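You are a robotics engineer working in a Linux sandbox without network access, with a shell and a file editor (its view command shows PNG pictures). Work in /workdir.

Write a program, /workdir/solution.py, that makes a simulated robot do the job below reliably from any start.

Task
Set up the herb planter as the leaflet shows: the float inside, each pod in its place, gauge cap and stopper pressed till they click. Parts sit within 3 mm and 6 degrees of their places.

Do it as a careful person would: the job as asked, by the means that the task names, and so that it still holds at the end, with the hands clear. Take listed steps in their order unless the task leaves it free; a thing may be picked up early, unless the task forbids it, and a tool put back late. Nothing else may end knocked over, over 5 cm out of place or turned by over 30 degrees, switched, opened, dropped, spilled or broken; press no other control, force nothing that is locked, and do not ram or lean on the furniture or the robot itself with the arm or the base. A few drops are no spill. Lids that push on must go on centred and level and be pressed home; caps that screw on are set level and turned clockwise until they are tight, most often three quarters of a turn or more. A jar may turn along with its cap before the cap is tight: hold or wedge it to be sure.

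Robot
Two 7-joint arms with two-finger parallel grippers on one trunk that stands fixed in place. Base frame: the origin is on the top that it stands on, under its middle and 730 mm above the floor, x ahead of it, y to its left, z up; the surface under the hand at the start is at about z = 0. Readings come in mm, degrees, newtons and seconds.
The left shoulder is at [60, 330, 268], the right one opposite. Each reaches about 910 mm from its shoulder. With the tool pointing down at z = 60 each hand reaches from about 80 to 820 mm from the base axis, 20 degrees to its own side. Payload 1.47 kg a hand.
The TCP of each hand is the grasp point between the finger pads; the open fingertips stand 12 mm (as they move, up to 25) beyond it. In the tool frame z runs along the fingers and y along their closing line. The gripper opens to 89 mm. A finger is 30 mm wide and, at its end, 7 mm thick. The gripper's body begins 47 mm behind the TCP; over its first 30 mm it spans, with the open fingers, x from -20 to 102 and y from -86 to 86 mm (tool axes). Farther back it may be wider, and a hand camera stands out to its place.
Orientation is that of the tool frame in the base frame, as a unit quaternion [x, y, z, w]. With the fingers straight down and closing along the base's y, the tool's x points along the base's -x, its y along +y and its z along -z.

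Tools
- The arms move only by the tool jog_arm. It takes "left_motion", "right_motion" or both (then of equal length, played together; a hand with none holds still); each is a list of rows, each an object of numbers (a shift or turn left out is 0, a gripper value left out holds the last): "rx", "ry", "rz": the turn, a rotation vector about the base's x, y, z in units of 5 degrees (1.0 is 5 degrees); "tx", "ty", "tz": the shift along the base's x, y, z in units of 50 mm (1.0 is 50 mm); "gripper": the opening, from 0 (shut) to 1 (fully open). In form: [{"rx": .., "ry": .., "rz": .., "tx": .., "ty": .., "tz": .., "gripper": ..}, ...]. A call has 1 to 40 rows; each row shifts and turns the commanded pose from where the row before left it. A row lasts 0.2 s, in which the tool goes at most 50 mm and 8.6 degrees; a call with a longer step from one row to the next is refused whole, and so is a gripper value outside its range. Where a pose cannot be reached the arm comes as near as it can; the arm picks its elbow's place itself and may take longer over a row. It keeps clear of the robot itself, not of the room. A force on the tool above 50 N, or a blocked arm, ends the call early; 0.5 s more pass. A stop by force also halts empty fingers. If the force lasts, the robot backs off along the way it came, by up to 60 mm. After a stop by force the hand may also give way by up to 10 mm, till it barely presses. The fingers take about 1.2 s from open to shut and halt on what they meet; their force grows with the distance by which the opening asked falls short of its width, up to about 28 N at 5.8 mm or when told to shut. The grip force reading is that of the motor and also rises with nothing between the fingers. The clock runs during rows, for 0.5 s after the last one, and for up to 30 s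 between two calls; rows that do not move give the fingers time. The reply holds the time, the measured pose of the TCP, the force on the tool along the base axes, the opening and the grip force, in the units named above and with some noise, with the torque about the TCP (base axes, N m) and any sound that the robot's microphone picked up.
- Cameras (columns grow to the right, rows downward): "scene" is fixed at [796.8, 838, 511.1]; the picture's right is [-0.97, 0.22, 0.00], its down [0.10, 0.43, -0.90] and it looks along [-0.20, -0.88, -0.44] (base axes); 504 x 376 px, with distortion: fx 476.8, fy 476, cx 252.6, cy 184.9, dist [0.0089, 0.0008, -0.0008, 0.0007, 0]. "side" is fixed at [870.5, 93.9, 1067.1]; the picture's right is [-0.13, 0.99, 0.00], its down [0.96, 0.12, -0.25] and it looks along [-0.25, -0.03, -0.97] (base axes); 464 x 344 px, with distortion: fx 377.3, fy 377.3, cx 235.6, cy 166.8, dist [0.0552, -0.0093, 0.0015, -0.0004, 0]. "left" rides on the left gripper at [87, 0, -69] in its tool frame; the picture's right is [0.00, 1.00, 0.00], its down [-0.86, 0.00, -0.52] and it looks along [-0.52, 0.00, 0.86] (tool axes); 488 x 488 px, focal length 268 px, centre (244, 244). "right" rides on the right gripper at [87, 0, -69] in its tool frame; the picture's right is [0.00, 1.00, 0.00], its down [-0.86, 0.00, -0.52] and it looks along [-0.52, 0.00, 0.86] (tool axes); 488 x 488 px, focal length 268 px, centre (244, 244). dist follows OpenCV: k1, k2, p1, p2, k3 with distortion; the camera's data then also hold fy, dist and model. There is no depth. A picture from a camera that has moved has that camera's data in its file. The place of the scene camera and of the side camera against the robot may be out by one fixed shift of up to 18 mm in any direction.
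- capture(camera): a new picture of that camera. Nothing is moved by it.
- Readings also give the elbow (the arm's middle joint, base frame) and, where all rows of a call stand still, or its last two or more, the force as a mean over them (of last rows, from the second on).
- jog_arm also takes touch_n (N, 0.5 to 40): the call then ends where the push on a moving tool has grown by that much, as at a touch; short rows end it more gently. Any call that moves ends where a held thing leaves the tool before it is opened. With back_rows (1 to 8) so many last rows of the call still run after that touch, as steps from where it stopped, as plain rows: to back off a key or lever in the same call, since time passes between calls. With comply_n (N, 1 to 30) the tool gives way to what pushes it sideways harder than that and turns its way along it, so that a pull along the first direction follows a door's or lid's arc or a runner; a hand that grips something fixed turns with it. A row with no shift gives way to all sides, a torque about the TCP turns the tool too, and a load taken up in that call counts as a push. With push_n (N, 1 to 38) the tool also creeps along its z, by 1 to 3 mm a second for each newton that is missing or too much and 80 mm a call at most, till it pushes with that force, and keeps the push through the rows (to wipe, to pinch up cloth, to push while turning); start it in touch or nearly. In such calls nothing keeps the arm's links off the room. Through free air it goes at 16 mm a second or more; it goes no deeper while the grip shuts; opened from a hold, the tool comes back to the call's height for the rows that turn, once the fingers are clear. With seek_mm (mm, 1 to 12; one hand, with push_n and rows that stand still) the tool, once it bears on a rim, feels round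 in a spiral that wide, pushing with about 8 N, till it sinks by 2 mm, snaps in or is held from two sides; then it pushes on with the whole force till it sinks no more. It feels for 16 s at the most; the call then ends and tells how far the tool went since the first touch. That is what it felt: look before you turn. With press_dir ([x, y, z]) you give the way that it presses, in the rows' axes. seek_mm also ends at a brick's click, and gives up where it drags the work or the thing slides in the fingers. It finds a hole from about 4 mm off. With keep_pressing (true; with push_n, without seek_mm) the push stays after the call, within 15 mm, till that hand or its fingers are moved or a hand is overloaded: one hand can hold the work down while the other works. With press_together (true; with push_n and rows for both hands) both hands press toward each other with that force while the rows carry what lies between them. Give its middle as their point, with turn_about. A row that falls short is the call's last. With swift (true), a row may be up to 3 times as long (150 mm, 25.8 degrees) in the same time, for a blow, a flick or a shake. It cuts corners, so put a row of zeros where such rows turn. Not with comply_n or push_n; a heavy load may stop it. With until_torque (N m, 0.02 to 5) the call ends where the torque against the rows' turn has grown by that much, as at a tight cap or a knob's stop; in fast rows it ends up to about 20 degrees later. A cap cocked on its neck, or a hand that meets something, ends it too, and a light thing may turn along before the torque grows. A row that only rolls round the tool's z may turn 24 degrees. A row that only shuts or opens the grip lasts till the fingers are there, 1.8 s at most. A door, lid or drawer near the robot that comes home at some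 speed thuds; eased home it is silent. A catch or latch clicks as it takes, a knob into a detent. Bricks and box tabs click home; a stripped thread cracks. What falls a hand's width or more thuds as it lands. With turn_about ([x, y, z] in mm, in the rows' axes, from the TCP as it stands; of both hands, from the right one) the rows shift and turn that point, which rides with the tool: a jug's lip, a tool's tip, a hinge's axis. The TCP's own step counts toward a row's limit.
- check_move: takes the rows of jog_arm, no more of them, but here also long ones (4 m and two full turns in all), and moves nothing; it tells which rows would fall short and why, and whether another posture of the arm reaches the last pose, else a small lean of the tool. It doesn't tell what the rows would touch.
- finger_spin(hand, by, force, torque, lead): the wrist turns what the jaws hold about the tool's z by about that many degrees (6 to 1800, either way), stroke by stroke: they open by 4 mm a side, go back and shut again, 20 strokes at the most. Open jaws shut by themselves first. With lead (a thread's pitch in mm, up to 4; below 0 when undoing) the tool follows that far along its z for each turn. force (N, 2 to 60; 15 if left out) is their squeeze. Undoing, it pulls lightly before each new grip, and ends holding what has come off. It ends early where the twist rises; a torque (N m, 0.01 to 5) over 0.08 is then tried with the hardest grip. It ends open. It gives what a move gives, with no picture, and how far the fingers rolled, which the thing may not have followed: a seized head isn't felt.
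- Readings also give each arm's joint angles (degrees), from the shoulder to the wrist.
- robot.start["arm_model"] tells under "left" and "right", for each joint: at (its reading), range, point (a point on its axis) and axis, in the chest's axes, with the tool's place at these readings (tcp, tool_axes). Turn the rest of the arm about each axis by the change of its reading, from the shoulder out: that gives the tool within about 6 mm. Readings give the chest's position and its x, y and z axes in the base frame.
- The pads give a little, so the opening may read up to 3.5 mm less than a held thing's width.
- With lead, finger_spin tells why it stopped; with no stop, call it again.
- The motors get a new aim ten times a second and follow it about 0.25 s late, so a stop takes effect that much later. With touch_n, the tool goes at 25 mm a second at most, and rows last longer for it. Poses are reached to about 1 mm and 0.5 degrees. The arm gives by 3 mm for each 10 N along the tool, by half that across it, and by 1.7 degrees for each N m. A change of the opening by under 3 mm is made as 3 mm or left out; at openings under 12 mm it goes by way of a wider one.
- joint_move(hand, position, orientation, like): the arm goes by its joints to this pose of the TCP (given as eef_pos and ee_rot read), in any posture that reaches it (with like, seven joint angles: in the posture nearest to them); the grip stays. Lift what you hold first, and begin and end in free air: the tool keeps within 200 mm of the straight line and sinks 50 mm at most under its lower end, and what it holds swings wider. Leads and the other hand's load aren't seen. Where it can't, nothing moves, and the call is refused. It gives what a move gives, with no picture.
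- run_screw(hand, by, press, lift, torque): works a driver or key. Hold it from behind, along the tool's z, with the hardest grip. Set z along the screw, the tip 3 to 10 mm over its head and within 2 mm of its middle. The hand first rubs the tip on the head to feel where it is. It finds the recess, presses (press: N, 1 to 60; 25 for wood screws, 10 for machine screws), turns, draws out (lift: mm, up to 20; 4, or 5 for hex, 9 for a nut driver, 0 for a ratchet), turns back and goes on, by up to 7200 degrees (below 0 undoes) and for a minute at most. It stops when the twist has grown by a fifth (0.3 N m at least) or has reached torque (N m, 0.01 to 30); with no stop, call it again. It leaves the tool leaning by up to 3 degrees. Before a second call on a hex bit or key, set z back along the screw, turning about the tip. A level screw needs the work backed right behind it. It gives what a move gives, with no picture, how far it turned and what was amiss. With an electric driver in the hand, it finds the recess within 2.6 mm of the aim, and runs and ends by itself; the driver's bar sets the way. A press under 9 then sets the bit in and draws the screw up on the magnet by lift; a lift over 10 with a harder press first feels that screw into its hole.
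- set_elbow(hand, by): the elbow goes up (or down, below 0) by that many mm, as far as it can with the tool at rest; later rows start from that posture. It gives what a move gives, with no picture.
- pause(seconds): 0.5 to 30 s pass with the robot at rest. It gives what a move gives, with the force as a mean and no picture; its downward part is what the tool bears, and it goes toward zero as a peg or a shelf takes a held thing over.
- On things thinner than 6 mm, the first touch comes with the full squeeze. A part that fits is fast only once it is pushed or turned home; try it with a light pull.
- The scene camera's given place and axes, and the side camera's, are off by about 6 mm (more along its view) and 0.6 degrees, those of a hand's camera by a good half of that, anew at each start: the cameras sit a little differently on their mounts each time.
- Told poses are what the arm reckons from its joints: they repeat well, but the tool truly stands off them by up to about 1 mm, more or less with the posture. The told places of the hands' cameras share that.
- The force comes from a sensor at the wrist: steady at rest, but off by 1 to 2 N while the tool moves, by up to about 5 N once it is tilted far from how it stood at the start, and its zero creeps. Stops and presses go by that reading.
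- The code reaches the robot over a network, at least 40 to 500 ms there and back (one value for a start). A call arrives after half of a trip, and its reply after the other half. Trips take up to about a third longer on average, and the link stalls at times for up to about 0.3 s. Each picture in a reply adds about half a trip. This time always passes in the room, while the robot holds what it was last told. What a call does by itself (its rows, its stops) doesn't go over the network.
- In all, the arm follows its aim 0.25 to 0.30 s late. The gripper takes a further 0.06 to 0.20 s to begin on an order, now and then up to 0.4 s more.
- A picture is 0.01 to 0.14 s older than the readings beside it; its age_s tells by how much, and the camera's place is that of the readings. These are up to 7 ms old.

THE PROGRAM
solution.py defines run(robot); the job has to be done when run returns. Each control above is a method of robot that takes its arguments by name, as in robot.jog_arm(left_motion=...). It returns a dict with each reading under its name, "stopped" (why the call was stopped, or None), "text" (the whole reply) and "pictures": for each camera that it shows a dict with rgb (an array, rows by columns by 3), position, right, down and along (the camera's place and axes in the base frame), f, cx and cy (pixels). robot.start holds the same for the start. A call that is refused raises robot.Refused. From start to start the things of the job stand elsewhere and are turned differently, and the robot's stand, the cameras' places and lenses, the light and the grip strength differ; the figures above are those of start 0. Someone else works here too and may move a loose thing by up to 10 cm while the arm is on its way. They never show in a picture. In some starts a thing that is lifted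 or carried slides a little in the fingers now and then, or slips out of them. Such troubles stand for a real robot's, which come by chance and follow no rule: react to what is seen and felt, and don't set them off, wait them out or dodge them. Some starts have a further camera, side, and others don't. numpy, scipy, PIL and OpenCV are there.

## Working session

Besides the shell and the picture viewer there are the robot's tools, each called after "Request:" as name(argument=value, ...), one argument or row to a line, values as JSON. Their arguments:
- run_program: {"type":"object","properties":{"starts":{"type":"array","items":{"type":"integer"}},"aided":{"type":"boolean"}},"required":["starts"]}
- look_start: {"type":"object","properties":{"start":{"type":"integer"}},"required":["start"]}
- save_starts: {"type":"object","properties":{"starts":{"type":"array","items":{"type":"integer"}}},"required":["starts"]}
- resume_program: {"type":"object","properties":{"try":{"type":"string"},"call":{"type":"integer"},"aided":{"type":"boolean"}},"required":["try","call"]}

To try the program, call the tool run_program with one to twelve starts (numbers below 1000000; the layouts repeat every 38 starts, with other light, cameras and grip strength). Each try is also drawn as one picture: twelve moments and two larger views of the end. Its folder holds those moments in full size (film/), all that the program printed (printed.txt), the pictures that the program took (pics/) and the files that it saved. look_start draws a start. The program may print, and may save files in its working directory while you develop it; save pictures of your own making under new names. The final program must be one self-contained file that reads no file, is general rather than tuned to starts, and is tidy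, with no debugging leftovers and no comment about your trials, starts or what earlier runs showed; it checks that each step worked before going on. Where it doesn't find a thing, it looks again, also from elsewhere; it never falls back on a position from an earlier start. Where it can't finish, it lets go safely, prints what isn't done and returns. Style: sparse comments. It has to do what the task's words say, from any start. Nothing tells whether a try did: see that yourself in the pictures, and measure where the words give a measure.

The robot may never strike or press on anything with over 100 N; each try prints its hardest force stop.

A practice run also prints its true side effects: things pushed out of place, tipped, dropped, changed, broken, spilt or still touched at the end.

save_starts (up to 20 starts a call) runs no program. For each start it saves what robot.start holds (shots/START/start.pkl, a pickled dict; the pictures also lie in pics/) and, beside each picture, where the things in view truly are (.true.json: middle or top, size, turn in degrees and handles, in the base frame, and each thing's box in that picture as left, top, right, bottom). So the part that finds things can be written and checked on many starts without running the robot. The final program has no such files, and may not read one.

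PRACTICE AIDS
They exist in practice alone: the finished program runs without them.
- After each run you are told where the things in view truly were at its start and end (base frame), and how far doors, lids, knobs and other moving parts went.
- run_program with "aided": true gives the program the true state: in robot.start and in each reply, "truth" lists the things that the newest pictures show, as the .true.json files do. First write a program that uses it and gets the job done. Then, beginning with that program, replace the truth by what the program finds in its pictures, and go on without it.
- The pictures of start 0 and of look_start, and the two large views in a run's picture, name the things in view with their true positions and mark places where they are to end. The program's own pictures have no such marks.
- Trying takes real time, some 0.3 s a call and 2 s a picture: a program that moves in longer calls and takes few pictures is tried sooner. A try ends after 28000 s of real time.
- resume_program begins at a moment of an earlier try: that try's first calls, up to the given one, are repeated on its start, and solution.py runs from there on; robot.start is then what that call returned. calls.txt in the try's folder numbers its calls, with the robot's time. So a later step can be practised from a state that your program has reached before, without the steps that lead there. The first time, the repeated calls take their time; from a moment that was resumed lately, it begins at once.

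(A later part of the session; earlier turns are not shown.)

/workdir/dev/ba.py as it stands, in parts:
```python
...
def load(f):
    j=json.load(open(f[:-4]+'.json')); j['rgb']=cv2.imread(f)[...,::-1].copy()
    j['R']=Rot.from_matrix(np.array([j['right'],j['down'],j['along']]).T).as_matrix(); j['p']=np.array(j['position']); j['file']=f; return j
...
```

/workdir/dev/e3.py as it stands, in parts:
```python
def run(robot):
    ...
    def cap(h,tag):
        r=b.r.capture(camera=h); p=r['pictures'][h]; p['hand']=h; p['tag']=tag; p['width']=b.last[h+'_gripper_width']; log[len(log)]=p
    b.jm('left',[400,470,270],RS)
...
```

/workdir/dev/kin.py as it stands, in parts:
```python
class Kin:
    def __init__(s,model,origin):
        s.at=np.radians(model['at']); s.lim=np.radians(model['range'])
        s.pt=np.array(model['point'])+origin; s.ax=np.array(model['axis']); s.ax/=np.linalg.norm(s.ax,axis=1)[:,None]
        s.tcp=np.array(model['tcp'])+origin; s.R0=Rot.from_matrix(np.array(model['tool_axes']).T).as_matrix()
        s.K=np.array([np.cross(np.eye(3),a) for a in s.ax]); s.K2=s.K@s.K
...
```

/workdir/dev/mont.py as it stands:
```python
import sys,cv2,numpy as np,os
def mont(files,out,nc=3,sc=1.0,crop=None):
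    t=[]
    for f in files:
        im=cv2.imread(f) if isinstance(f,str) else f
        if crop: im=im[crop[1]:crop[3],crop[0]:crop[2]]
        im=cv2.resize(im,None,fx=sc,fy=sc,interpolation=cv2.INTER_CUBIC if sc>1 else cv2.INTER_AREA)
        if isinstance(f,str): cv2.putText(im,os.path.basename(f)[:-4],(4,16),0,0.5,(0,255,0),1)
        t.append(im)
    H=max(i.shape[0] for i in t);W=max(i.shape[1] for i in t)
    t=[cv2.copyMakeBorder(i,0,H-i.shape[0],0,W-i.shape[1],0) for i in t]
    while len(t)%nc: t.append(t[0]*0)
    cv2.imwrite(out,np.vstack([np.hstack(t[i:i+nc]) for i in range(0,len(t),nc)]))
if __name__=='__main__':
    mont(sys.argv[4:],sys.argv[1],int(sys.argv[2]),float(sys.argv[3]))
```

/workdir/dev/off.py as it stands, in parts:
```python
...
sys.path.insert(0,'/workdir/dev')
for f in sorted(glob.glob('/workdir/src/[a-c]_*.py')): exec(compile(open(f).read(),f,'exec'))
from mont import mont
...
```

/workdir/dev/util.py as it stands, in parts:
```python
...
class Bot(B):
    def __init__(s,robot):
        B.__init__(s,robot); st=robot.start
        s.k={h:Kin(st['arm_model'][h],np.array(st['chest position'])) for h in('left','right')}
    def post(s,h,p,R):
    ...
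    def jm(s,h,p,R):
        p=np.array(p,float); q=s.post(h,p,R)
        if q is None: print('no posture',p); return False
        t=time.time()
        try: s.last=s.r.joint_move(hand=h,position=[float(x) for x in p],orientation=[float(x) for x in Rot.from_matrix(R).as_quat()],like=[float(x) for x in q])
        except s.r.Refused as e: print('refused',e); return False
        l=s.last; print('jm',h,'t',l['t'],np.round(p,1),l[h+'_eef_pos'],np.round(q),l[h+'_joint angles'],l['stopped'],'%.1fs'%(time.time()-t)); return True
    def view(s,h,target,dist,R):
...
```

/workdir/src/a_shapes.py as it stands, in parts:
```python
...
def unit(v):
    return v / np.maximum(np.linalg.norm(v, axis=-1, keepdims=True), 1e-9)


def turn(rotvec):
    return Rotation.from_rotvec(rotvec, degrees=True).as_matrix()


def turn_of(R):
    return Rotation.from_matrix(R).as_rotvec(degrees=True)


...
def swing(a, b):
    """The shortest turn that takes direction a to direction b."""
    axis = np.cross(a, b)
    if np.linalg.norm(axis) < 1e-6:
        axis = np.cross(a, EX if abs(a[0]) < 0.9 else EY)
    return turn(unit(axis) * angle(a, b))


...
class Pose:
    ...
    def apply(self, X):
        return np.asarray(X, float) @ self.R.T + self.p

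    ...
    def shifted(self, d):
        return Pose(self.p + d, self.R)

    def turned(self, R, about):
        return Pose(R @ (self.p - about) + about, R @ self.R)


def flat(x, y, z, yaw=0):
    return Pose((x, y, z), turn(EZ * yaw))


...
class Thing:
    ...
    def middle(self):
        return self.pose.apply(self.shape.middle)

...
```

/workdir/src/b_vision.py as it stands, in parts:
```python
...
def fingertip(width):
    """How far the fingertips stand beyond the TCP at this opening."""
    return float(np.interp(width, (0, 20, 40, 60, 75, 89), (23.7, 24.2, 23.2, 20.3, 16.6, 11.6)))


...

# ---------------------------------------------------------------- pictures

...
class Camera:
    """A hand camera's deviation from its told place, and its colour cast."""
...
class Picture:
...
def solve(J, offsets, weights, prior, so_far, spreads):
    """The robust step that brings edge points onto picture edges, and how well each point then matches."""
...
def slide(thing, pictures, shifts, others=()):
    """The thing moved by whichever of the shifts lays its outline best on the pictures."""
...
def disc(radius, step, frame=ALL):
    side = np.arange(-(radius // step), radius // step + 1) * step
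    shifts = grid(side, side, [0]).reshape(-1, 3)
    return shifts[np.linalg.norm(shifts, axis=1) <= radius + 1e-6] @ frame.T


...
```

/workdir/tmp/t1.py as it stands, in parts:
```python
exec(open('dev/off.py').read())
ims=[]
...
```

```bash
cd /workdir; for s in 5 8 11 16; do tail -6 runs/007_start$s/printed.txt | cut -c1-90; echo; done; grep -n "stopped in" -r runs/006_start18/printed.txt | head -3 | cut -c1-600
```

```text
left t 106.5 [500.3, 301.3, 200.0] [1.0, 0.002, 0.001, -0.002] F [0.4, 0.2, 0.3] w 89.0 0.
left t 108.3 [500.5, 299.3, 199.6] [1.0, 0.002, 0.001, -0.002] F [0.3, 0.3, 0.4] w 89.0 0.
left t 109.3 [499.8, 299.7, 200.8] [1.0, 0.001, 0.001, -0.002] F [0.1, 0.2, 0.5] w 89.0 0.
left t 110.4 [499.9, 299.6, 200.6] [1.0, 0.001, 0.001, -0.002] F [0.1, 0.2, 0.5] w 89.0 0.
left t 111.5 [500.8, 300.3, 199.6] [1.0, 0.001, 0.001, -0.002] F [-0.1, -0.2, 0.4] w 89.0 
left t 112.5 [500.7, 300.2, 199.8] [1.0, 0.001, 0.001, -0.002] F [-0.1, -0.1, 0.4] w 89.0 

left t 101.2 [498.6, 300.5, 201.6] [1.0, 0.001, -0.001, -0.003] F [0.1, 0.0, -0.2] w 88.8 
left t 102.8 [499.2, 299.5, 200.0] [1.0, 0.001, -0.001, -0.003] F [-0.3, 0.2, 0.0] w 88.8 
left t 103.6 [499.9, 300.4, 200.8] [1.0, 0.001, -0.001, -0.003] F [-0.2, 0.0, 0.0] w 88.8 
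left t 104.4 [499.9, 300.3, 200.8] [1.0, 0.001, -0.001, -0.003] F [-0.2, 0.1, 0.1] w 88.8 
left t 105.2 [499.8, 300.4, 199.6] [1.0, 0.001, -0.001, -0.003] F [0.0, 0.3, 0.1] w 88.8 0
left t 106.0 [499.8, 300.4, 199.7] [1.0, 0.001, -0.001, -0.003] F [-0.2, 0.2, 0.0] w 88.8 

left t 90.8 [500.1, 301.1, 201.4] [1.0, -0.002, -0.001, -0.001] F [0.0, 0.0, 0.0] w 88.7 0
left t 92.4 [500.8, 299.3, 200.1] [1.0, -0.003, -0.001, -0.001] F [0.1, 0.3, -0.1] w 88.7 
left t 93.2 [500.0, 300.6, 199.9] [1.0, -0.002, -0.001, -0.001] F [0.3, 0.2, 0.2] w 88.7 0
left t 94.1 [500.0, 300.5, 199.8] [1.0, -0.003, -0.001, -0.001] F [0.2, 0.2, 0.0] w 88.7 0
left t 94.9 [499.8, 299.8, 201.0] [1.0, -0.003, -0.001, -0.001] F [0.1, 0.3, 0.1] w 88.7 0
left t 95.8 [499.9, 299.9, 200.8] [1.0, -0.003, -0.001, -0.001] F [0.1, 0.4, 0.1] w 88.7 0

left t 109.0 [499.9, 301.3, 200.7] [1.0, -0.002, 0.0, 0.002] F [0.2, -0.1, 0.3] w 88.7 0.2
left t 110.7 [500.2, 299.5, 199.5] [1.0, -0.003, 0.0, 0.002] F [0.0, 0.2, 0.2] w 88.7 0.1 
left t 111.6 [500.7, 300.6, 200.6] [1.0, -0.002, 0.0, 0.002] F [0.2, 0.2, 0.3] w 88.7 0.1 
left t 112.4 [500.7, 300.5, 200.5] [1.0, -0.002, 0.0, 0.002] F [0.2, 0.3, 0.3] w 88.7 0.1 
left t 113.3 [500.1, 299.7, 200.6] [1.0, -0.003, 0.0, 0.002] F [0.1, 0.2, 0.4] w 88.7 0.0 
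left t 114.2 [500.1, 299.8, 200.6] [1.0, -0.002, 0.0, 0.002] F [0.3, 0.1, 0.3] w 88.7 0.0 

24:left t 33.8 [699.4, 299.9, 31.7] [1.0, -0.001, -0.001, 0.0] F [-0.9, -0.1, 0.9] w 0.0 22.5 [-2.2, 46.7, 6.6, 82.0, -6.1, 51.7, 6.0] stopped in row 7 (left hand): the force on the tool changed by as much as was asked; the commanded pose now lies on the row's line, as far along as the tool got [] 2.5s
25:['t: 33.8'] stopped in row 7 (left hand): the force on the tool changed by as much as was asked; the commanded pose now lies on the row's line, as far along as the tool got
28:left t 37.8 [700.2, 300.4, 32.4] [1.0, -0.001, -0.002, 0.0] F [-0.6, -0.1, 0.6] w 20.1 0.0 [-2.2, 46.8, 6.6, 81.6, -6.1, 52.0, 6.0] stopped in row 7 (left hand): the force on the tool changed by as much as was asked; the commanded pose now lies on the row's line, as far along as the tool got [] 3.2s
```

```bash
cd /workdir; cat > src/c_arms.py <<'EOF'


# ---------------------------------------------------------------- the arms

class Setback(Exception):
    """A step went wrong in a way that a fresh look and another try may mend."""


def heading(v):
    return np.degrees(np.arctan2(v[..., 1], v[..., 0]))


def wrap(degrees):
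    return (degrees + 180) % 360 - 180


def attitude(yaw, lean=0):
    """Fingers down and the camera on the side toward yaw; a lean points the fingers toward that side."""
    return turn(EZ * yaw) @ turn(EY * -lean) @ turn(EX * 180)


class Chain:
    """An arm's kinematics, for many postures at once, in radians."""

    def __init__(self, model, chest):
        self.zero, self.range = np.radians(model['at']), np.radians(model['range'])
        self.points, self.axes = chest.apply(model['point']), unit(np.array(model['axis'])) @ chest.R.T
        self.tool = chest @ Pose(model['tcp'], Rotation.from_matrix(np.array(model['tool_axes']).T).as_matrix())
        self.skews = np.array([np.cross(ALL, axis) for axis in self.axes])

    def forward(self, q):
        d = (q - self.zero)[..., None, None]
        turns = ALL + np.sin(d) * self.skews + (1 - np.cos(d)) * (self.skews @ self.skews)
        R, shift, points, axes = np.tile(ALL, (len(q), 1, 1)), 0, [], []
        for k in range(7):
            points.append(R @ self.points[k] + shift)
            axes.append(R @ self.axes[k])
            R = R @ turns[:, k]
            shift = points[-1] - R @ self.points[k]
        return R @ self.tool.p + shift, R @ self.tool.R, np.stack(points, 1), np.stack(axes, 1)

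    def inverse(self, poses, q, rounds):
        """The postures nearest to q for these poses, and which of them are sound."""
        p, R = np.array([pose.p for pose in poses]), np.array([pose.R for pose in poses])
        for _ in range(rounds):
            p0, R0, points, axes = self.forward(q)
            miss = np.c_[(p - p0) / 300, Rotation.from_matrix(R @ R0.transpose(0, 2, 1)).as_rotvec()]
            J = np.concatenate([np.cross(axes, p0[:, None] - points) / 300, axes], 2)
            step = (J @ np.linalg.solve(J.transpose(0, 2, 1) @ J + 1e-4 * np.eye(6), miss[..., None]))[..., 0]
            q = q + step * np.minimum(1, 0.3 / (abs(step).max(1, keepdims=True) + 1e-9))
        free = ((q > self.range[:, 0] + 0.08) & (q < self.range[:, 1] - 0.08)).all(1)
        return q, free & (np.linalg.norm(miss, axis=1) < 3e-3) & (q[:, 3] < ELBOW_STRAIGHT)


class Arm:
    def __init__(self, robot, readings, side):
        self.robot, self.readings, self.side = robot, readings, side
        self.mirror = 1 if side == 'right' else -1
        chest = Pose(readings['chest position'], Rotation.from_matrix(np.array(readings['chest axes']).T).as_matrix())
        self.chain, self.camera = Chain(readings['arm_model'][side], chest), Camera()
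        self.shoulder = self.chain.points[0]

    def reading(self, name):
        return np.array(self.readings[f'{self.side}_{name}'], float)

    @property
    def pose(self):
        return Pose(self.reading('eef_pos'), Rotation.from_quat(self.reading('ee_rot')).as_matrix())

    @property
    def joints(self):
        return np.radians(self.reading('joint angles'))

    @property
    def width(self):
        return float(self.reading('gripper_width'))

    def twist(self, pose):
        """How far the camera's side is turned from pointing away from the shoulder."""
        return wrap(heading(pose.R[:, 1]) + 90 - heading(pose.p - self.shoulder))

    def postures(self, poses):
        seeds = [(self.mirror * np.radians(heading(pose.p - self.shoulder)), 0.5, 0, 1.4, 0, 1.2,
                  -self.mirror * np.radians(self.twist(pose))) for pose in poses]
        return self.chain.inverse(poses, np.array(seeds), 30)

    def leg(self, start, end, pace=1.0):
        """The poses of a straight move, one for each row; the wrist turns the way that keeps it off its stop."""
        spin = self.twist(end) - self.twist(start) + heading(end.p - self.shoulder) - heading(start.p - self.shoulder)
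        rest = turn_of(turn(EZ * -spin) @ end.R @ start.R.T)
        length = max(np.linalg.norm(end.p - start.p) / 45, (abs(spin) + np.linalg.norm(rest)) / 8) / pace
        n = int(np.ceil(length + 0.01))
        return [Pose(start.p + (end.p - start.p) * t, turn(EZ * spin * t) @ turn(rest * t) @ start.R)
                for t in np.arange(1, n + 1) / n]

    def track(self, q, stops):
        """The postures along straight moves through the stops, or None where the arm could not follow."""
        postures = [q[None]]
        for start, end in zip(stops, stops[1:]):
            for pose in self.leg(start, end):
                q, sound = self.chain.inverse([pose], postures[-1], 4)
                if not sound[0]:
                    return None
                postures.append(q)
        return np.vstack(postures)

    def jog(self, rows, **options):
        self.readings.update(self.robot.jog_arm(**{self.side + '_motion': rows}, **options))
        return self.readings['stopped']

    def rows(self, stops, pace):
        rows, last = [], self.pose
        for stop in stops:
            for pose in self.leg(last, stop, pace):
                step = np.r_[(pose.p - last.p) / 50, turn_of(pose.R @ last.R.T) / 5]
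                rows.append(dict(zip(('tx', 'ty', 'tz', 'rx', 'ry', 'rz'), step.tolist())))
                last = pose
            rows.append({'tz': 0.0})
        return rows

    def move(self, *stops, pace=1.0, width=None):
        rows = self.rows(stops, pace) + [{'tz': 0.0}]
        if width is not None:
            rows[0]['gripper'] = width / OPEN
        for k in range(0, len(rows), 40):
            if self.jog(rows[k:k + 40]):
                raise Setback(f'the {self.side} arm {self.readings["stopped"]}')
        if np.linalg.norm(self.pose.p - stops[-1].p) > 5:
            raise Setback(f'the {self.side} arm fell short')

    def feel(self, stop, force, pace=0.1):
        """Moves toward a pose until something is touched, and tells whether it was."""
        return bool(self.jog(self.rows([stop], pace)[:40], touch_n=force))

    def grip(self, width):
        self.jog([{'gripper': float(np.clip(width / OPEN, 0, 1))}])
        self.jog([{'tz': 0.0}])

    def repose(self, pose):
        """Goes to a pose in free air by the joints, ending in the plainest posture."""
        q = np.degrees(self.postures([pose])[0][0])
        self.readings.update(self.robot.joint_move(hand=self.side, position=pose.p.tolist(), like=q.tolist(),
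                                                   orientation=Rotation.from_matrix(pose.R).as_quat().tolist()))

    def look(self):
        data = self.robot.capture(camera=self.side)['pictures'][self.side]
        return Picture(data, self.camera, self.pose, self.width)
EOF
python - <<'EOF'
import re
s=open('src/c_arms.py').read()
s=s.replace('''class Setback(Exception):''','''OPEN, ELBOW_STRAIGHT = 89, 2.6


class Setback(Exception):''',1).replace("the arms\n\nOPEN","the arms\n\nOPEN")
open('src/c_arms.py','w').write(s)
s=open('dev/off.py').read().replace('[a-c]_*.py','[a-z]_*.py')
open('dev/off.py','w').write(s)
EOF
cat > tmp/k2.py <<'EOF'
exec(open('dev/off.py').read())
st=pickle.load(open('shots/0/start.pkl','rb'))
a=Arm(None,dict(st),'right')
ELBOW_STRAIGHT=9
for lean in (0,10,20,50):
    rs=np.arange(600,860,10); q,ok=a.postures([Pose((60+r,-330,40),attitude(0,lean)) for r in rs])
    print(lean,[(int(r),round(float(x[3]),2)) for r,x,o in zip(rs,q,ok) if o][-6:])
for h in ('left','right'):
  a=Arm(None,dict(st),h)
  t=time.time();P=[Pose((500,0,60),attitude(y,0)) for y in range(0,360,30)];q,ok=a.postures(P);print(np.degrees(q).round(),ok,time.time()-t)
t=time.time();r=a.track(q[1],[P[1],Pose((600,-300,160),attitude(-100,30))]);print(np.degrees(r[-1]),len(r),time.time()-t)
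EOF
python tmp/k2.py
```

```text
0 [(670, 1.23), (680, 1.15), (690, 1.06), (700, 0.95), (710, 0.83), (720, 0.64)]
10 [(710, 1.24), (720, 1.16), (730, 1.08), (740, 0.98), (750, 0.85), (760, 0.68)]
20 [(750, 1.23), (760, 1.15), (770, 1.06), (780, 0.95), (790, 0.82), (800, 0.63)]
50 [(800, 1.36), (810, 1.29), (820, 1.22), (830, 1.14), (840, 1.05), (850, 0.94)]
[[  37.   28.   -0.  109.    0.   43.   37.]
 [  37.   28.   -0.  109.    0.   43.   67.]
 [  37.   28.   -0.  109.    0.   43.   97.]
 [  37.   28.   -0.  109.    0.   43.  127.]
 [  37.   28.   -0.  109.    0.   43.  157.]
 [  37.   28.   -0.  109.    0.   43. -173.]
 [  37.   28.   -0.  109.    0.   43. -143.]
 [  37.   28.   -0.  109.    0.   43. -113.]
 [  37.   28.   -0.  109.    0.   43.  -83.]
 [  37.   28.   -0.  109.    0.   43.  -53.]
 [  37.   28.   -0.  109.    0.   43.  -23.]
 [  37.   28.   -0.  109.    0.   43.    7.]] [ True  True  True  True  True False  True  True  True  True  True  True] 0.008368730545043945
[[  37.   28.    0.  109.   -0.   43.   37.]
 [  37.   28.    0.  109.   -0.   43.    7.]
 [  37.   28.    0.  109.   -0.   43.  -23.]
 [  37.   28.    0.  109.   -0.   43.  -53.]
 [  37.   28.    0.  109.   -0.   43.  -83.]
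 [  37.   28.    0.  109.   -0.   43. -113.]
 [  37.   28.    0.  109.   -0.   43. -143.]
 [  37.   28.    0.  109.   -0.   43. -173.]
 [  37.   28.    0.  109.   -0.   43.  157.]
 [  37.   28.    0.  109.   -0.   43.  127.]
 [  37.   28.    0.  109.   -0.   43.   97.]
 [  37.   28.    0.  109.   -0.   43.   67.]] [ True  True  True  True  True  True  True False  True  True  True  True] 0.0068492889404296875
[ 44.65  31.11 -37.69  96.17 -10.41  69.16 114.06] 22 0.015313386917114258
```

```bash
cd /workdir; sed -i 's/OPEN, ELBOW_STRAIGHT = 89, 2.6/OPEN, ELBOW_STRAIGHT = 89, 0.85/; s/(q\[:, 3\] < ELBOW_STRAIGHT)/(q[:, 3] > ELBOW_STRAIGHT)/' src/c_arms.py
cat > dev/x.py <<'EOF'

import pickle,re
np.set_printoptions(precision=1,suppress=True,linewidth=200)
LOG=[]
def setup(robot):
    rd=dict(robot.start)
    if 'arm_model' not in rd: rd['arm_model']=pickle.load(open('/workdir/shots/18/start.pkl','rb'))['arm_model']
    return Arm(robot,rd,'left'),Arm(robot,rd,'right')
def say(a,tag):
    t=a.readings['text']; s=[l for l in t.split('\n') if re.search('sound|click|thud|heard|seek|sank|went',l)]
    print('%-12s t%.0f'%(tag,a.readings['t']),a.pose.p,'F',a.reading('wrist_force'),'w%.1f g%.0f'%(a.width,a.reading('gripper_force')),(a.readings['stopped'] or '')[:60],s or '')
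def cap(a,tag):
    r=a.robot.capture(camera=a.side); p=r['pictures'][a.side]; p.update(hand=a.side,tag=tag,width=a.width,tool=(a.pose.p,a.pose.R),truth=r.get('truth')); LOG.append(p)
    pickle.dump(LOG,open('log.pkl','wb'))
    return Picture(p,a.camera,a.pose,a.width)
def tru(truth,n): return [t for t in truth if n in t['name']]
def tpose(t): return flat(*t['centre'][:2],t['foot_top_z'][0],t['yaw'])
def up(p,z): return Pose((*p.p[:2],z),p.R)
def over(a,g,z=190,width=None): a.move(up(a.pose,z),up(g,z),width=width)
def pick(a,pose,tipz,dia,yaw=None,lean=0,tag='',z=190):
    if yaw is None: yaw=heading(pose.p-a.shoulder)
    R=attitude(yaw,lean); g=Pose(pose.apply((0,0,tipz))-R[:,2]*fingertip(dia),R)
    over(a,g,z,width=min(89,dia+20)); a.move(g.shifted(EZ*25)); a.move(g,pace=.2); a.grip(0); say(a,'grip '+tag)
    held=a.pose.inverse@pose; cap(a,'grip '+tag); a.move(a.pose.shifted(EZ*15),pace=.2); return held
def target(held,pose,yaw):
    g=pose@held.inverse; return g.turned(turn(EZ*(yaw-heading(g.R[:,1])-90)),pose.p)
def lower(a,g,tag,z=190,force=4,above=25):
    over(a,g,z); cap(a,'over '+tag); a.move(g.shifted(EZ*above)); cap(a,'above '+tag); a.feel(g.shifted(-EZ*6),force); say(a,'touch '+tag); print('   off',a.pose.p-g.p)
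def leave(a,dia,tag):
    a.grip(min(89,dia+16)); a.move(a.pose.shifted(EZ*45),pace=.3); cap(a,'left '+tag)
def press(a,top,yaw,tag):
    R=attitude(yaw); g=Pose(top-R[:,2]*fingertip(0),R); a.move(g.shifted(EZ*30),width=0); a.move(g.shifted(EZ*12)); a.feel(g.shifted(-EZ*3),3); say(a,'meet '+tag); print('   off',a.pose.p-g.p)
    for f in (8,8,8,8,8):
        a.feel(a.pose.shifted(-EZ*8),f,pace=.02); say(a,'press '+tag)
        if abs(a.reading('wrist_force')[2])>38: break
    a.move(a.pose.shifted(EZ*25),pace=.3); a.feel(g.shifted(-EZ*5),3); say(a,'again '+tag); print('   off',a.pose.p-g.p); a.move(a.pose.shifted(EZ*40),pace=.3); cap(a,'pressed '+tag)
def park(a): 
    p=Pose((400,-430*a.mirror,260),attitude(0)); a.move(up(a.pose,220),p,width=89)
def orbit(a,c,tag,dist=200):
    for yaw,lean in ((-85,10),(0,15),(85,10)):
        R=attitude(yaw+heading(c-a.shoulder),lean); p=c-R@np.array([-.35,0,.937])*dist-R@np.array([87,0,-69.])
        over(a,Pose(p,R),max(p[2],180),width=89); cap(a,tag)
EOF
cat > dev/e4.py <<'EOF'
def run(robot):
    L,R=setup(robot); T=robot.start['truth']
    for a in (L,R): a.repose(Pose((400,-430*a.mirror,300),attitude(0)))
    tank=tpose(tru(T,'tank')[0]); seat=tank@Pose((0,0,TANK_TOP-DECK_LIP))
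    orbit(R,tank.apply((-60,0,20)),'tank'); orbit(R,tpose(tru(T,'deck')[0]).apply((-60,0,10)),'deck'); park(R)
    orbit(L,tank.apply((-60,0,20)),'tank')
    held=pick(L,tpose(tru(T,'float')[0]),58,6,tag='float')
    lower(L,target(held,tank@Pose((*GAUGE_AT,TANK_FLOOR)),-45),'float'); leave(L,6,'float'); park(L)
    deck=tpose(tru(T,'deck')[0]); Rr=attitude(heading(deck.R[:,0])-90)
    g=Pose(deck.apply((-15,0,2))+EZ*fingertip(40),Rr)
    over(R,g,width=60); R.move(g.shifted(EZ*25)); cap(R,'above deck'); R.move(g,pace=.2); say(R,'in deck'); R.grip(0); say(R,'grip deck'); cap(R,'grip deck')
    held=R.pose.inverse@deck; R.move(R.pose.shifted(EZ*15),pace=.2); R.move(R.pose.shifted(EZ*60)); say(R,'lifted'); print(R.reading('ft_torque')); cap(R,'lifted deck')
    lower(R,seat@held.inverse,'deck',z=160,above=38,force=6); cap(R,'on deck'); leave(R,42,'deck')
    orbit(R,seat.apply((-80,0,10)),'seated'); park(R)
    held=pick(L,tpose(tru(T,'stopper')[0]),9,30,tag='stopper')
    lower(L,target(held,seat@Pose((*FILLER_AT,DECK_TOP-6)),0),'stopper',above=14); cap(L,'on stopper'); leave(L,30,'stopper')
    press(L,seat.apply((*FILLER_AT,DECK_TOP+15)),0,'stopper')
    park(L)
EOF
cat src/[a-c]_*.py dev/x.py dev/e4.py > solution.py
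```

```text
(no output)
```

Request:
run_program(
  starts=[18],
  aided=true,
)

```text
start 18: the program ran to its end; ended at 159 s after 95 calls; force stops 0; side effects: none; picture: runs/008_start18/film.png
truly, at the start (base frame, mm): level float middle [681.0, 97.0, 48.0], turned -65.0 degrees; green planter deck middle [645.0, -290.0, 18.0], turned 90.0 degrees; black net pot middle [528.0, -395.0, 36.0], turned -122.0 degrees; purple basil pod middle [441.0, 192.0, 47.0], turned 134.0 degrees; clear dome middle [552.0, 199.0, 34.0], turned 72.0 degrees; black net pot middle [488.0, -288.0, 36.0], turned -107.0 degrees; yellow mint pod middle [429.0, 269.0, 47.0], turned -66.0 degrees; clear dome middle [625.0, 265.0, 34.0], turned 90.0 degrees; black net pot middle [617.0, 67.0, 36.0], turned -78.0 degrees; orange thyme pod middle [581.0, -50.0, 47.0], turned -174.0 degrees; clear dome middle [585.0, 407.0, 31.0], turned 153.0 degrees; gauge cap middle [655.0, 4.0, 21.0], turned 171.0 degrees; blue filler stopper middle [690.0, 218.0, 19.0], turned -143.0 degrees; herb planter leaflet middle [234.0, -95.0, 133.0], turned 92.0 degrees; white planter tank middle [495.0, -25.0, 38.0], turned 90.0 degrees; brown potting mat middle [585.0, -25.0, 12.0], turned 90.0 degrees
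truly, at the end (base frame, mm): level float middle [474.0, -132.0, 53.0], turned -78.0 degrees; green planter deck middle [496.0, -25.0, 70.0], turned 90.0 degrees; black net pot middle [528.0, -395.0, 36.0], turned -122.0 degrees; purple basil pod middle [441.0, 192.0, 47.0], turned 134.0 degrees; clear dome middle [552.0, 199.0, 34.0], turned 72.0 degrees; black net pot middle [488.0, -288.0, 36.0], turned -107.0 degrees; yellow mint pod middle [429.0, 269.0, 47.0], turned -66.0 degrees; clear dome middle [625.0, 265.0, 34.0], turned 90.0 degrees; black net pot middle [617.0, 67.0, 36.0], turned -78.0 degrees; orange thyme pod middle [581.0, -50.0, 47.0], turned -174.0 degrees; clear dome middle [585.0, 407.0, 31.0], turned 153.0 degrees; gauge cap middle [654.0, 2.0, 21.0], turned -128.0 degrees; blue filler stopper middle [516.0, -133.0, 78.0], turned -114.0 degrees; herb planter leaflet middle [234.0, -95.0, 133.0], turned 92.0 degrees
grip float   t58 [681.1  97.2  89.9] F [-0.4  0.2  0. ] w6.0 g27  
touch float  t66 [ 472.7 -133.1   94.6] F [-0.6  0.   1. ] w6.0 g27 stopped in row 9 (left hand): the force on the tool changed  
   off [-0.5 -0.2  1.7]
in deck      t81 [ 644.6 -305.3   32.8] F [-0.1 -0.1  0. ] w60.0 g0  
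grip deck    t83 [ 644.5 -304.9   33. ] F [-0.4  0.1  0.9] w37.5 g28  
lifted       t86 [ 644.7 -304.7  108.3] F [-0.1 -0.3 -0.9] w37.5 g28  
[ 0. -0.  0.]
touch deck   t93 [494.9 -40.7  89.3] F [ 0.1  0.2 -1.1] w37.5 g28 stopped in row 10 (right hand): the force on the tool change 
   off [ 0.4 -0.8  2.3]
grip stopper t121 [689.9 217.6  41. ] F [-0.4  0.2  0.4] w30.0 g28  
touch stopper t130 [ 515.5 -133.6  100.2] F [-0.3  0.5  0.4] w29.7 g28 stopped in row 5 (left hand): the force on the tool changed  
   off [ 0.5 -0.2  1.2]
meet stopper t138 [ 515.  -132.9  111.8] F [ 0.  -0.4  0.6] w0.0 g22 stopped in row 5 (left hand): the force on the tool changed  
   off [0.  0.1 1.1]
press stopper t140 [ 515.2 -133.2  111.9] F [ 0.1 -0.5  1.5] w0.0 g22 stopped in row 8 (left hand): the force on the tool changed  
press stopper t143 [ 515.6 -133.1  111.9] F [-0.1  0.   0.6] w0.0 g22 stopped in row 9 (left hand): the force on the tool changed  
press stopper t145 [ 515.5 -133.   111.9] F [-0.4  0.2  0.9] w0.0 g22 stopped in row 8 (left hand): the force on the tool changed  
press stopper t147 [ 515.5 -132.9  111.9] F [0.  0.3 0.6] w0.0 g22 stopped in row 9 (left hand): the force on the tool changed  
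press stopper t149 [ 515.7 -133.2  111.9] F [-0.5 -0.1  1.2] w0.0 g22 stopped in row 8 (left hand): the force on the tool changed  
again stopper t153 [ 515.6 -133.5  111.9] F [-0.3  0.2  0.8] w0.0 g22 stopped in row 8 (left hand): the force on the tool changed  
   off [ 0.6 -0.5  1.2]
```

```bash
cd /workdir; cat > dev/show.py <<'EOF'
import sys,pickle,cv2,numpy as np
sys.path.insert(0,'/workdir/dev')
from mont import mont
L=pickle.load(open(sys.argv[1]+'/log.pkl','rb'))
if len(sys.argv)==2: print([(i,p['tag']) for i,p in enumerate(L)]); sys.exit()
ims=[]
for i in map(int,sys.argv[3:]):
    im=L[i]['rgb'][...,::-1].copy(); cv2.putText(im,'%d %s'%(i,L[i]['tag']),(4,16),0,.55,(0,255,0),1); ims.append(im)
mont(ims,'/workdir/tmp/a.png',int(sys.argv[2]))
EOF
python dev/show.py runs/008_start18; python dev/show.py runs/008_start18 4 11 12 14 16 18 19 20 21 26 27 28 29; python -c "
import pickle
L=pickle.load(open('runs/008_start18/log.pkl','rb'))
for i,p in enumerate(L):
  if i>=14: print(i,p['tag'],[(t['name'][-7:],t['centre'],t['tilt'],t['yaw']) for t in p['truth'] or [] if 'deck' in t['name'] or 'stopper' in t['name']])
"
```

```text
[(0, 'tank'), (1, 'tank'), (2, 'tank'), (3, 'deck'), (4, 'deck'), (5, 'deck'), (6, 'tank'), (7, 'tank'), (8, 'tank'), (9, 'grip float'), (10, 'over float'), (11, 'above float'), (12, 'left float'), (13, 'above deck'), (14, 'grip deck'), (15, 'lifted deck'), (16, 'over deck'), (17, 'above deck'), (18, 'on deck'), (19, 'left deck'), (20, 'seated'), (21, 'seated'), (22, 'seated'), (23, 'grip stopper'), (24, 'over stopper'), (25, 'above stopper'), (26, 'on stopper'), (27, 'left stopper'), (28, 'pressed stopper')]
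14 grip deck [('er deck', [645.0, -289.0, 18.0], 0, 90.0), ('stopper', [690.0, 218.0, 19.0], 0, -143.0)]
15 lifted deck [('er deck', [645.0, -288.0, 93.0], 0, 90.0), ('stopper', [690.0, 218.0, 19.0], 0, -143.0)]
16 over deck [('er deck', [494.0, -24.0, 145.0], 0, 90.0), ('stopper', [690.0, 218.0, 19.0], 0, -143.0)]
17 above deck [('er deck', [495.0, -23.0, 109.0], 0, 90.0), ('stopper', [690.0, 218.0, 19.0], 0, -143.0)]
18 on deck [('er deck', [496.0, -24.0, 74.0], 0, 90.0), ('stopper', [690.0, 218.0, 19.0], 0, -143.0)]
19 left deck [('er deck', [496.0, -24.0, 70.0], 0, 90.0), ('stopper', [690.0, 218.0, 19.0], 0, -143.0)]
20 seated [('er deck', [496.0, -24.0, 70.0], 0, 90.0), ('stopper', [690.0, 218.0, 19.0], 0, -143.0)]
21 seated [('er deck', [496.0, -24.0, 70.0], 0, 90.0), ('stopper', [690.0, 218.0, 19.0], 0, -143.0)]
22 seated [('er deck', [496.0, -24.0, 70.0], 0, 90.0), ('stopper', [690.0, 218.0, 19.0], 0, -143.0)]
23 grip stopper [('er deck', [496.0, -24.0, 70.0], 0, 90.0), ('stopper', [690.0, 218.0, 19.0], 0, -143.0)]
24 over stopper [('er deck', [496.0, -24.0, 70.0], 0, 90.0), ('stopper', [515.0, -133.0, 168.0], 0, -125.0)]
25 above stopper [('er deck', [496.0, -24.0, 70.0], 0, 90.0), ('stopper', [515.0, -133.0, 90.0], 0, -125.0)]
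26 on stopper [('er deck', [496.0, -25.0, 70.0], 0, 90.0), ('stopper', [516.0, -134.0, 78.0], 0, -125.0)]
27 left stopper [('er deck', [496.0, -25.0, 70.0], 0, 90.0), ('stopper', [516.0, -134.0, 78.0], 0, -125.0)]
28 pressed stopper [('er deck', [496.0, -25.0, 70.0], 0, 90.0), ('stopper', [516.0, -133.0, 78.0], 0, -114.0)]Traceback (most recent call last):
  File "/workdir/dev/show.py", line 8, in <module>
    im=L[i]['rgb'][...,::-1].copy(); cv2.putText(im,'%d %s'%(i,L[i]['tag']),(4,16),0,.55,(0,255,0),1); ims.append(im)
       ~^^^
IndexError: list index out of range
```

View /workdir/tmp/a.png

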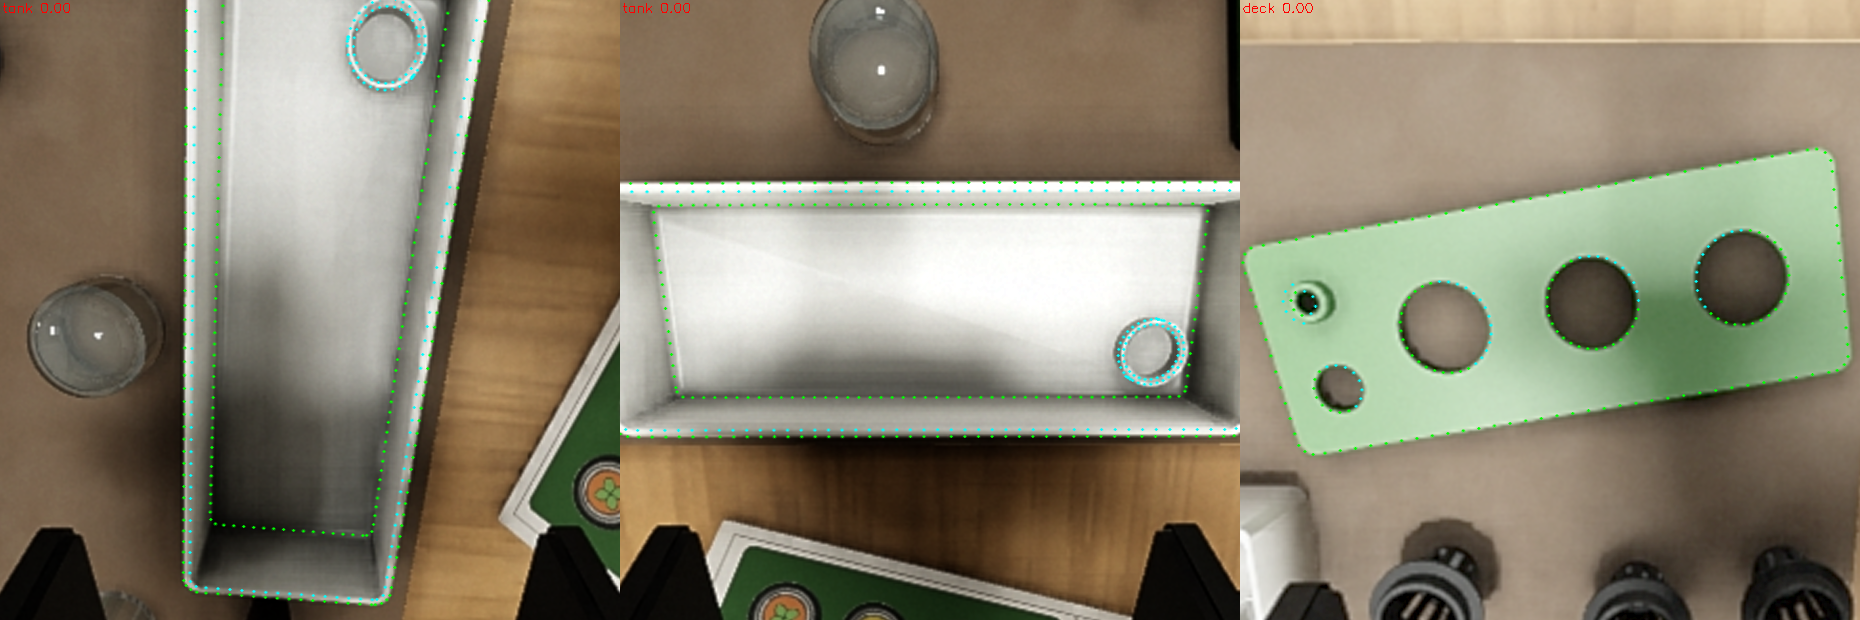

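```bash
cd /workdir; python dev/show.py runs/008_start18 4 4 11 12 14 17 18 21 28
```

```text
(no output)
```

View /workdir/tmp/a.png

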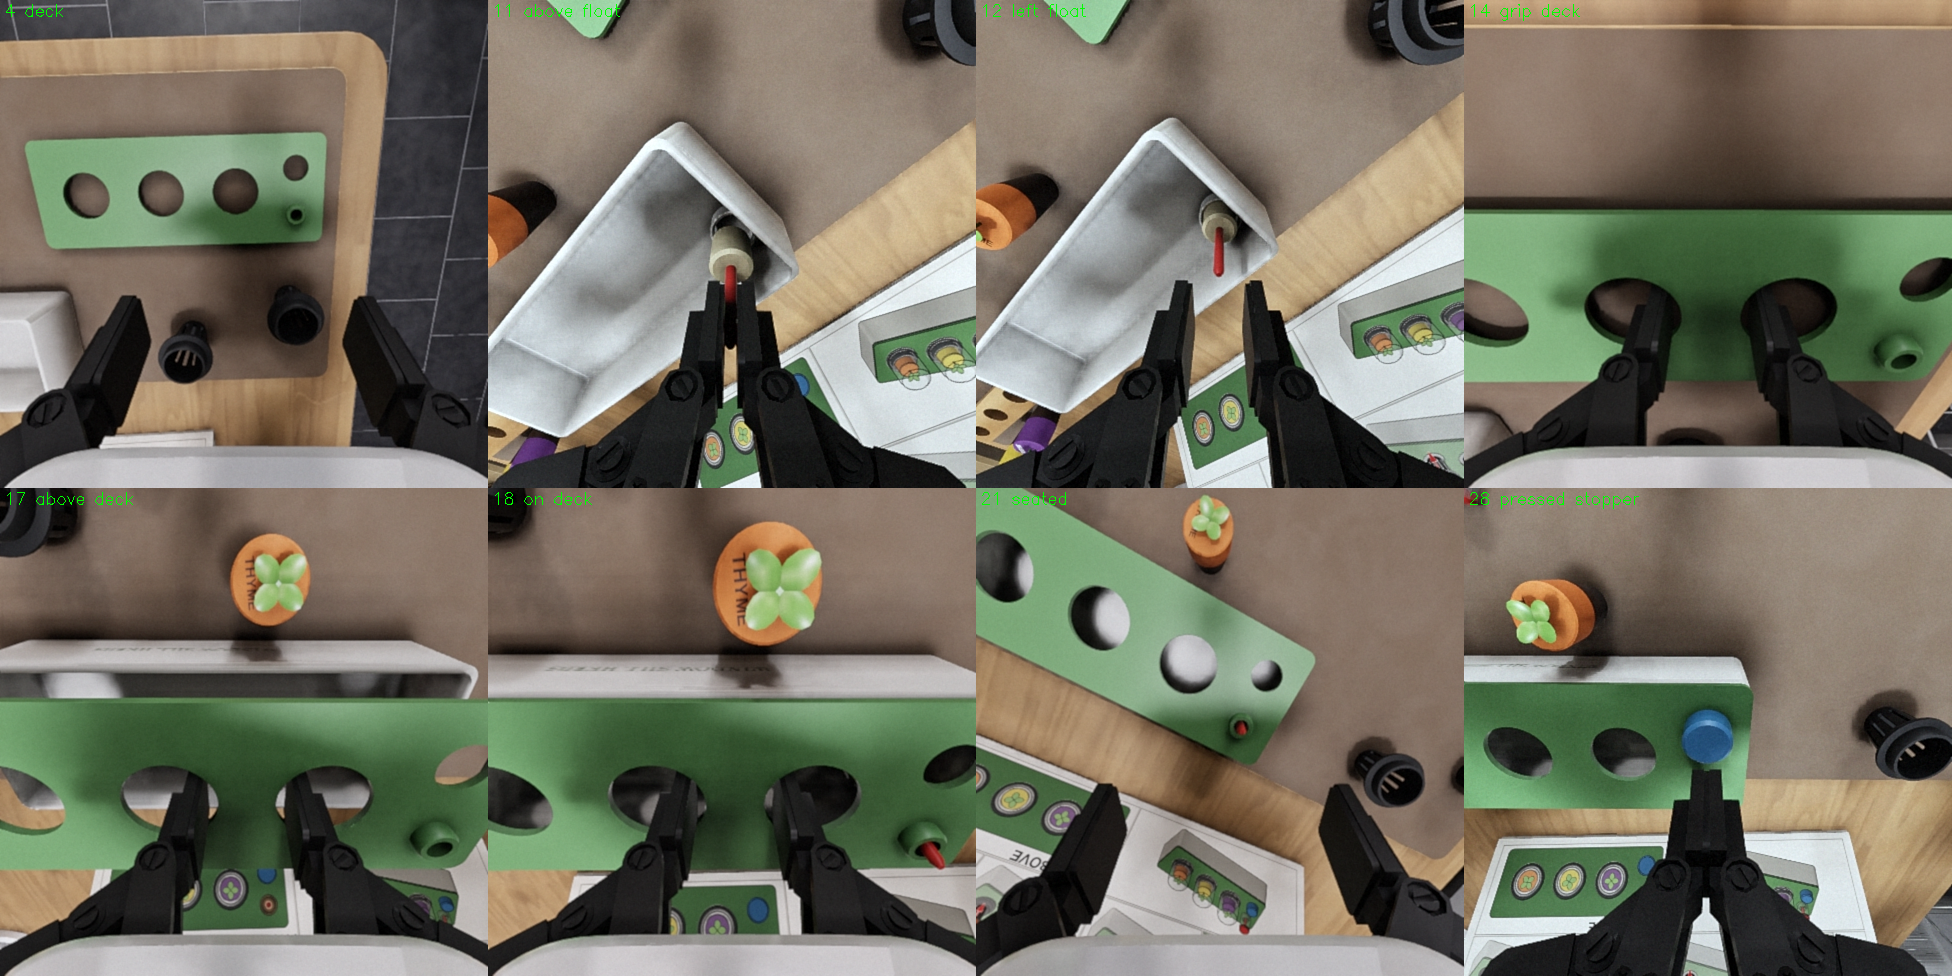

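```bash
cd /workdir; tail -4 runs/008_start18/calls.txt; cat > dev/e5.py <<'EOF'
def press(a,top,yaw,tag):
    R=attitude(yaw); g=Pose(top-R[:,2]*fingertip(0),R); a.move(g.shifted(EZ*30),width=0); a.move(g.shifted(EZ*12)); a.feel(g.shifted(-EZ*3),3); say(a,'meet '+tag); z0=a.pose.p[2]; print('   off',a.pose.p-g.p)
    for f in (10,16,22,30,38):
        a.jog([{'tz':0.}]*8,push_n=f); say(a,'push%d '%f+tag)
        if 'click' in a.readings['text']: print(a.readings['text'][:1200]); break
    a.move(a.pose.shifted(EZ*15),pace=.3); a.feel(g.shifted(-EZ*5),3); say(a,'again '+tag); print('   off',a.pose.p-g.p); a.move(a.pose.shifted(EZ*40),pace=.3); cap(a,'pressed '+tag)
def run(robot):
    L,R=setup(robot); T=pickle.load(open('/workdir/tmp/T.pkl','rb'))[18]
    seat=flat(495.7,-24.7,60,90); TOP=12
    press(L,seat.apply((*FILLER_AT,TOP+15)),0,'stopper')
    c=np.array([654,2,21.]); pics=[]
    for yaw in (-60,10):
        Rr=attitude(yaw,10); over(L,Pose(c-Rr[:,2]*110,Rr),170,width=89); L.move(Pose(c-Rr[:,2]*110,Rr)); pics.append(cap(L,'cap'))
    H=[]
    for y in range(0,360,15):
        Rc=turn(EZ*y)@turn(EY*90); t=slide(Thing(CAP,Pose(c-Rc[:,2]*17,Rc)),pics,disc(6,1.5)); H.append(t)
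    H.sort(key=lambda t:-t.quality); t=fit(H[0],pics,[3,3,1,1,1,8]); print('cap',t.middle,t.pose.axis*100,t.quality)
    yaw=heading(-t.pose.axis); print('foot toward',yaw)
    # re-lay
    ya=min((yaw,yaw+180),key=lambda y:abs(L.twist(Pose(c,attitude(y))))); Rr=attitude(ya); g=Pose(np.r_[t.middle[:2],11+fingertip(25)],Rr)
    over(L,g,170,width=46); L.move(g.shifted(EZ*25)); L.move(g,pace=.2); L.grip(0); say(L,'grip cap'); cap(L,'grip lying cap'); held=L.pose.inverse@t.pose
    L.move(L.pose.shifted(EZ*15),pace=.2); Rc=turn(EZ*(-45+180))@turn(EY*90); lie=Pose(np.array([640,-190,21.])-Rc[:,2]*17,Rc)
    want=-45; g=L.pose.turned(turn(EZ*(want-yaw)),t.middle); g=Pose(np.r_[640,-160,11+fingertip(25)],g.R); lie=g@held
    print(L.postures([g])); lower(L,g,'lay',z=170,above=12); leave(L,26,'lay'); park(L)
    pics=[]; c=lie.apply((0,0,17))
    for yaw in (-30,50):
        Rr=attitude(yaw,10); over(R,Pose(c-Rr[:,2]*110,Rr),170,width=89); R.move(Pose(c-Rr[:,2]*110,Rr)); pics.append(cap(R,'cap'))
    t=fit(slide(Thing(CAP,lie),pics,disc(10,1.5)),pics,[3,3,1,1,1,8]); print('cap',t.middle,c,t.pose.axis*100,t.quality)
    yaw=heading(-t.pose.axis); Rr=attitude(yaw,52); corner=t.pose.apply((0,0,20)); corner[2]=10.5
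    g=Pose(corner-Rr@np.array([-15,0,fingertip(25)]),Rr); print('q',R.postures([g]))
    over(R,g,170,width=46); R.move(g.shifted(EZ*25)); R.move(g,pace=.2); R.grip(0); say(R,'grip cap'); cap(R,'grip tilted cap'); held=R.pose.inverse@t.pose
    R.move(R.pose.shifted(EZ*15),pace=.2); stand=Pose((600,-290,8),swing(t.pose.axis,EZ)@t.pose.R); g=target(held,stand,-100); print('q',R.postures([g]),R.track(R.joints,[R.pose,up(R.pose,150),up(g,150),g]) is not None)
    lower(R,g,'stand',z=150,above=12); R.grip(44); R.move(R.pose.shifted(EZ*50),pace=.3); cap(R,'stood')
    held=pick(R,flat(600,-290,8),14,25,tag='cap')
    lower(R,target(held,seat@Pose((*GAUGE_AT,TOP)),0),'cap',above=30); cap(R,'on cap'); leave(R,26,'cap')
    press(R,seat.apply((*GAUGE_AT,TOP+34)),0,'cap')
    orbit(R,seat.apply((-80,0,10)),'clicked')
EOF
cat src/[a-c]_*.py dev/x.py dev/e5.py > solution.py
```

```text
92 152.8 s jog_arm
93 154.4 s jog_arm
94 154.5 s capture
95 158.7 s jog_arm
```

Request:
resume_program(
  try="008_start18",
  call=94,
  aided=true,
)

```text
start 18: the program crashed; ended at 171 s after 9 calls; force stops 0; side effects: planter stopper is still touched; picture: runs/009_start18/film.png
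truly, at the start (base frame, mm): level float middle [681.0, 97.0, 48.0], turned -65.0 degrees; green planter deck middle [645.0, -290.0, 18.0], turned 90.0 degrees; black net pot middle [528.0, -395.0, 36.0], turned -122.0 degrees; purple basil pod middle [441.0, 192.0, 47.0], turned 134.0 degrees; clear dome middle [552.0, 199.0, 34.0], turned 72.0 degrees; black net pot middle [488.0, -288.0, 36.0], turned -107.0 degrees; yellow mint pod middle [429.0, 269.0, 47.0], turned -66.0 degrees; clear dome middle [625.0, 265.0, 34.0], turned 90.0 degrees; black net pot middle [617.0, 67.0, 36.0], turned -78.0 degrees; orange thyme pod middle [581.0, -50.0, 47.0], turned -174.0 degrees; clear dome middle [585.0, 407.0, 31.0], turned 153.0 degrees; gauge cap middle [655.0, 4.0, 21.0], turned 171.0 degrees; blue filler stopper middle [690.0, 218.0, 19.0], turned -143.0 degrees; herb planter leaflet middle [234.0, -95.0, 133.0], turned 92.0 degrees; white planter tank middle [495.0, -25.0, 38.0], turned 90.0 degrees; brown potting mat middle [585.0, -25.0, 12.0], turned 90.0 degrees
truly, at the end (base frame, mm): level float middle [476.0, -135.0, 53.0], turned -78.0 degrees; green planter deck middle [498.0, -28.0, 70.0], turned 90.0 degrees; black net pot middle [528.0, -395.0, 36.0], turned -122.0 degrees; purple basil pod middle [441.0, 192.0, 47.0], turned 134.0 degrees; clear dome middle [552.0, 199.0, 34.0], turned 72.0 degrees; black net pot middle [488.0, -288.0, 36.0], turned -107.0 degrees; yellow mint pod middle [429.0, 269.0, 47.0], turned -66.0 degrees; clear dome middle [625.0, 265.0, 34.0], turned 90.0 degrees; black net pot middle [617.0, 67.0, 36.0], turned -78.0 degrees; orange thyme pod middle [581.0, -50.0, 47.0], turned -174.0 degrees; clear dome middle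 [585.0, 407.0, 31.0], turned 153.0 degrees; gauge cap middle [654.0, 2.0, 21.0], turned -128.0 degrees; blue filler stopper middle [518.0, -136.0, 77.0], turned -113.0 degrees; white planter tank middle [497.0, -27.0, 38.0], turned 90.0 degrees; brown potting mat middle [585.0, -25.0, 12.0], turned 90.0 degrees; herb planter leaflet middle [234.0, -95.0, 133.0], turned 92.0 degrees
meet stopper t158 [ 516.3 -133.   111.7] F [-0.8  0.   0.9] w0.0 g22 stopped in row 5 (left hand): the force on the tool changed  
   off [ 0.6 -0.3  1. ]
push10 stopper t161 [ 516.7 -133.5  111.5] F [-2.6  2.4  8.6] w0.0 g22  
push16 stopper t163 [ 516.8 -133.6  111.4] F [-5.5  5.7 15.6] w0.0 g22  
push22 stopper t165 [ 517.3 -134.1  111.3] F [-8.2  8.1 21. ] w0.0 g22  
push30 stopper t167 [ 517.7 -134.3  110.3] F [-9.8 10.2 29.1] w0.0 g22  ['heard: snap']
push38 stopper t170 [ 518.5 -135.2  110.2] F [-12.5  12.6  38. ] w0.0 g22  
Traceback (most recent call last):
  File "solution.py", line 687, in run
    press(L,seat.apply((*FILLER_AT,TOP+15)),0,'stopper')
    ~~~~~^^^^^^^^^^^^^^^^^^^^^^^^^^^^^^^^^^^^^^^^^^^^^^^
  File "solution.py", line 683, in press
    a.move(a.pose.shifted(EZ*15),pace=.3); a.feel(g.shifted(-EZ*5),3); say(a,'again '+tag); print('   off',a.pose.p-g.p); a.move(a.pose.shifted(EZ*40),pace=.3); cap(a,'pressed '+tag)
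    ~~~~~~^^^^^^^^^^^^^^^^^^^^^^^^^^^^^^^
  File "solution.py", line 617, in move
    raise Setback(f'the {self.side} arm fell short')
<run_path>.Setback: the left arm fell short
```

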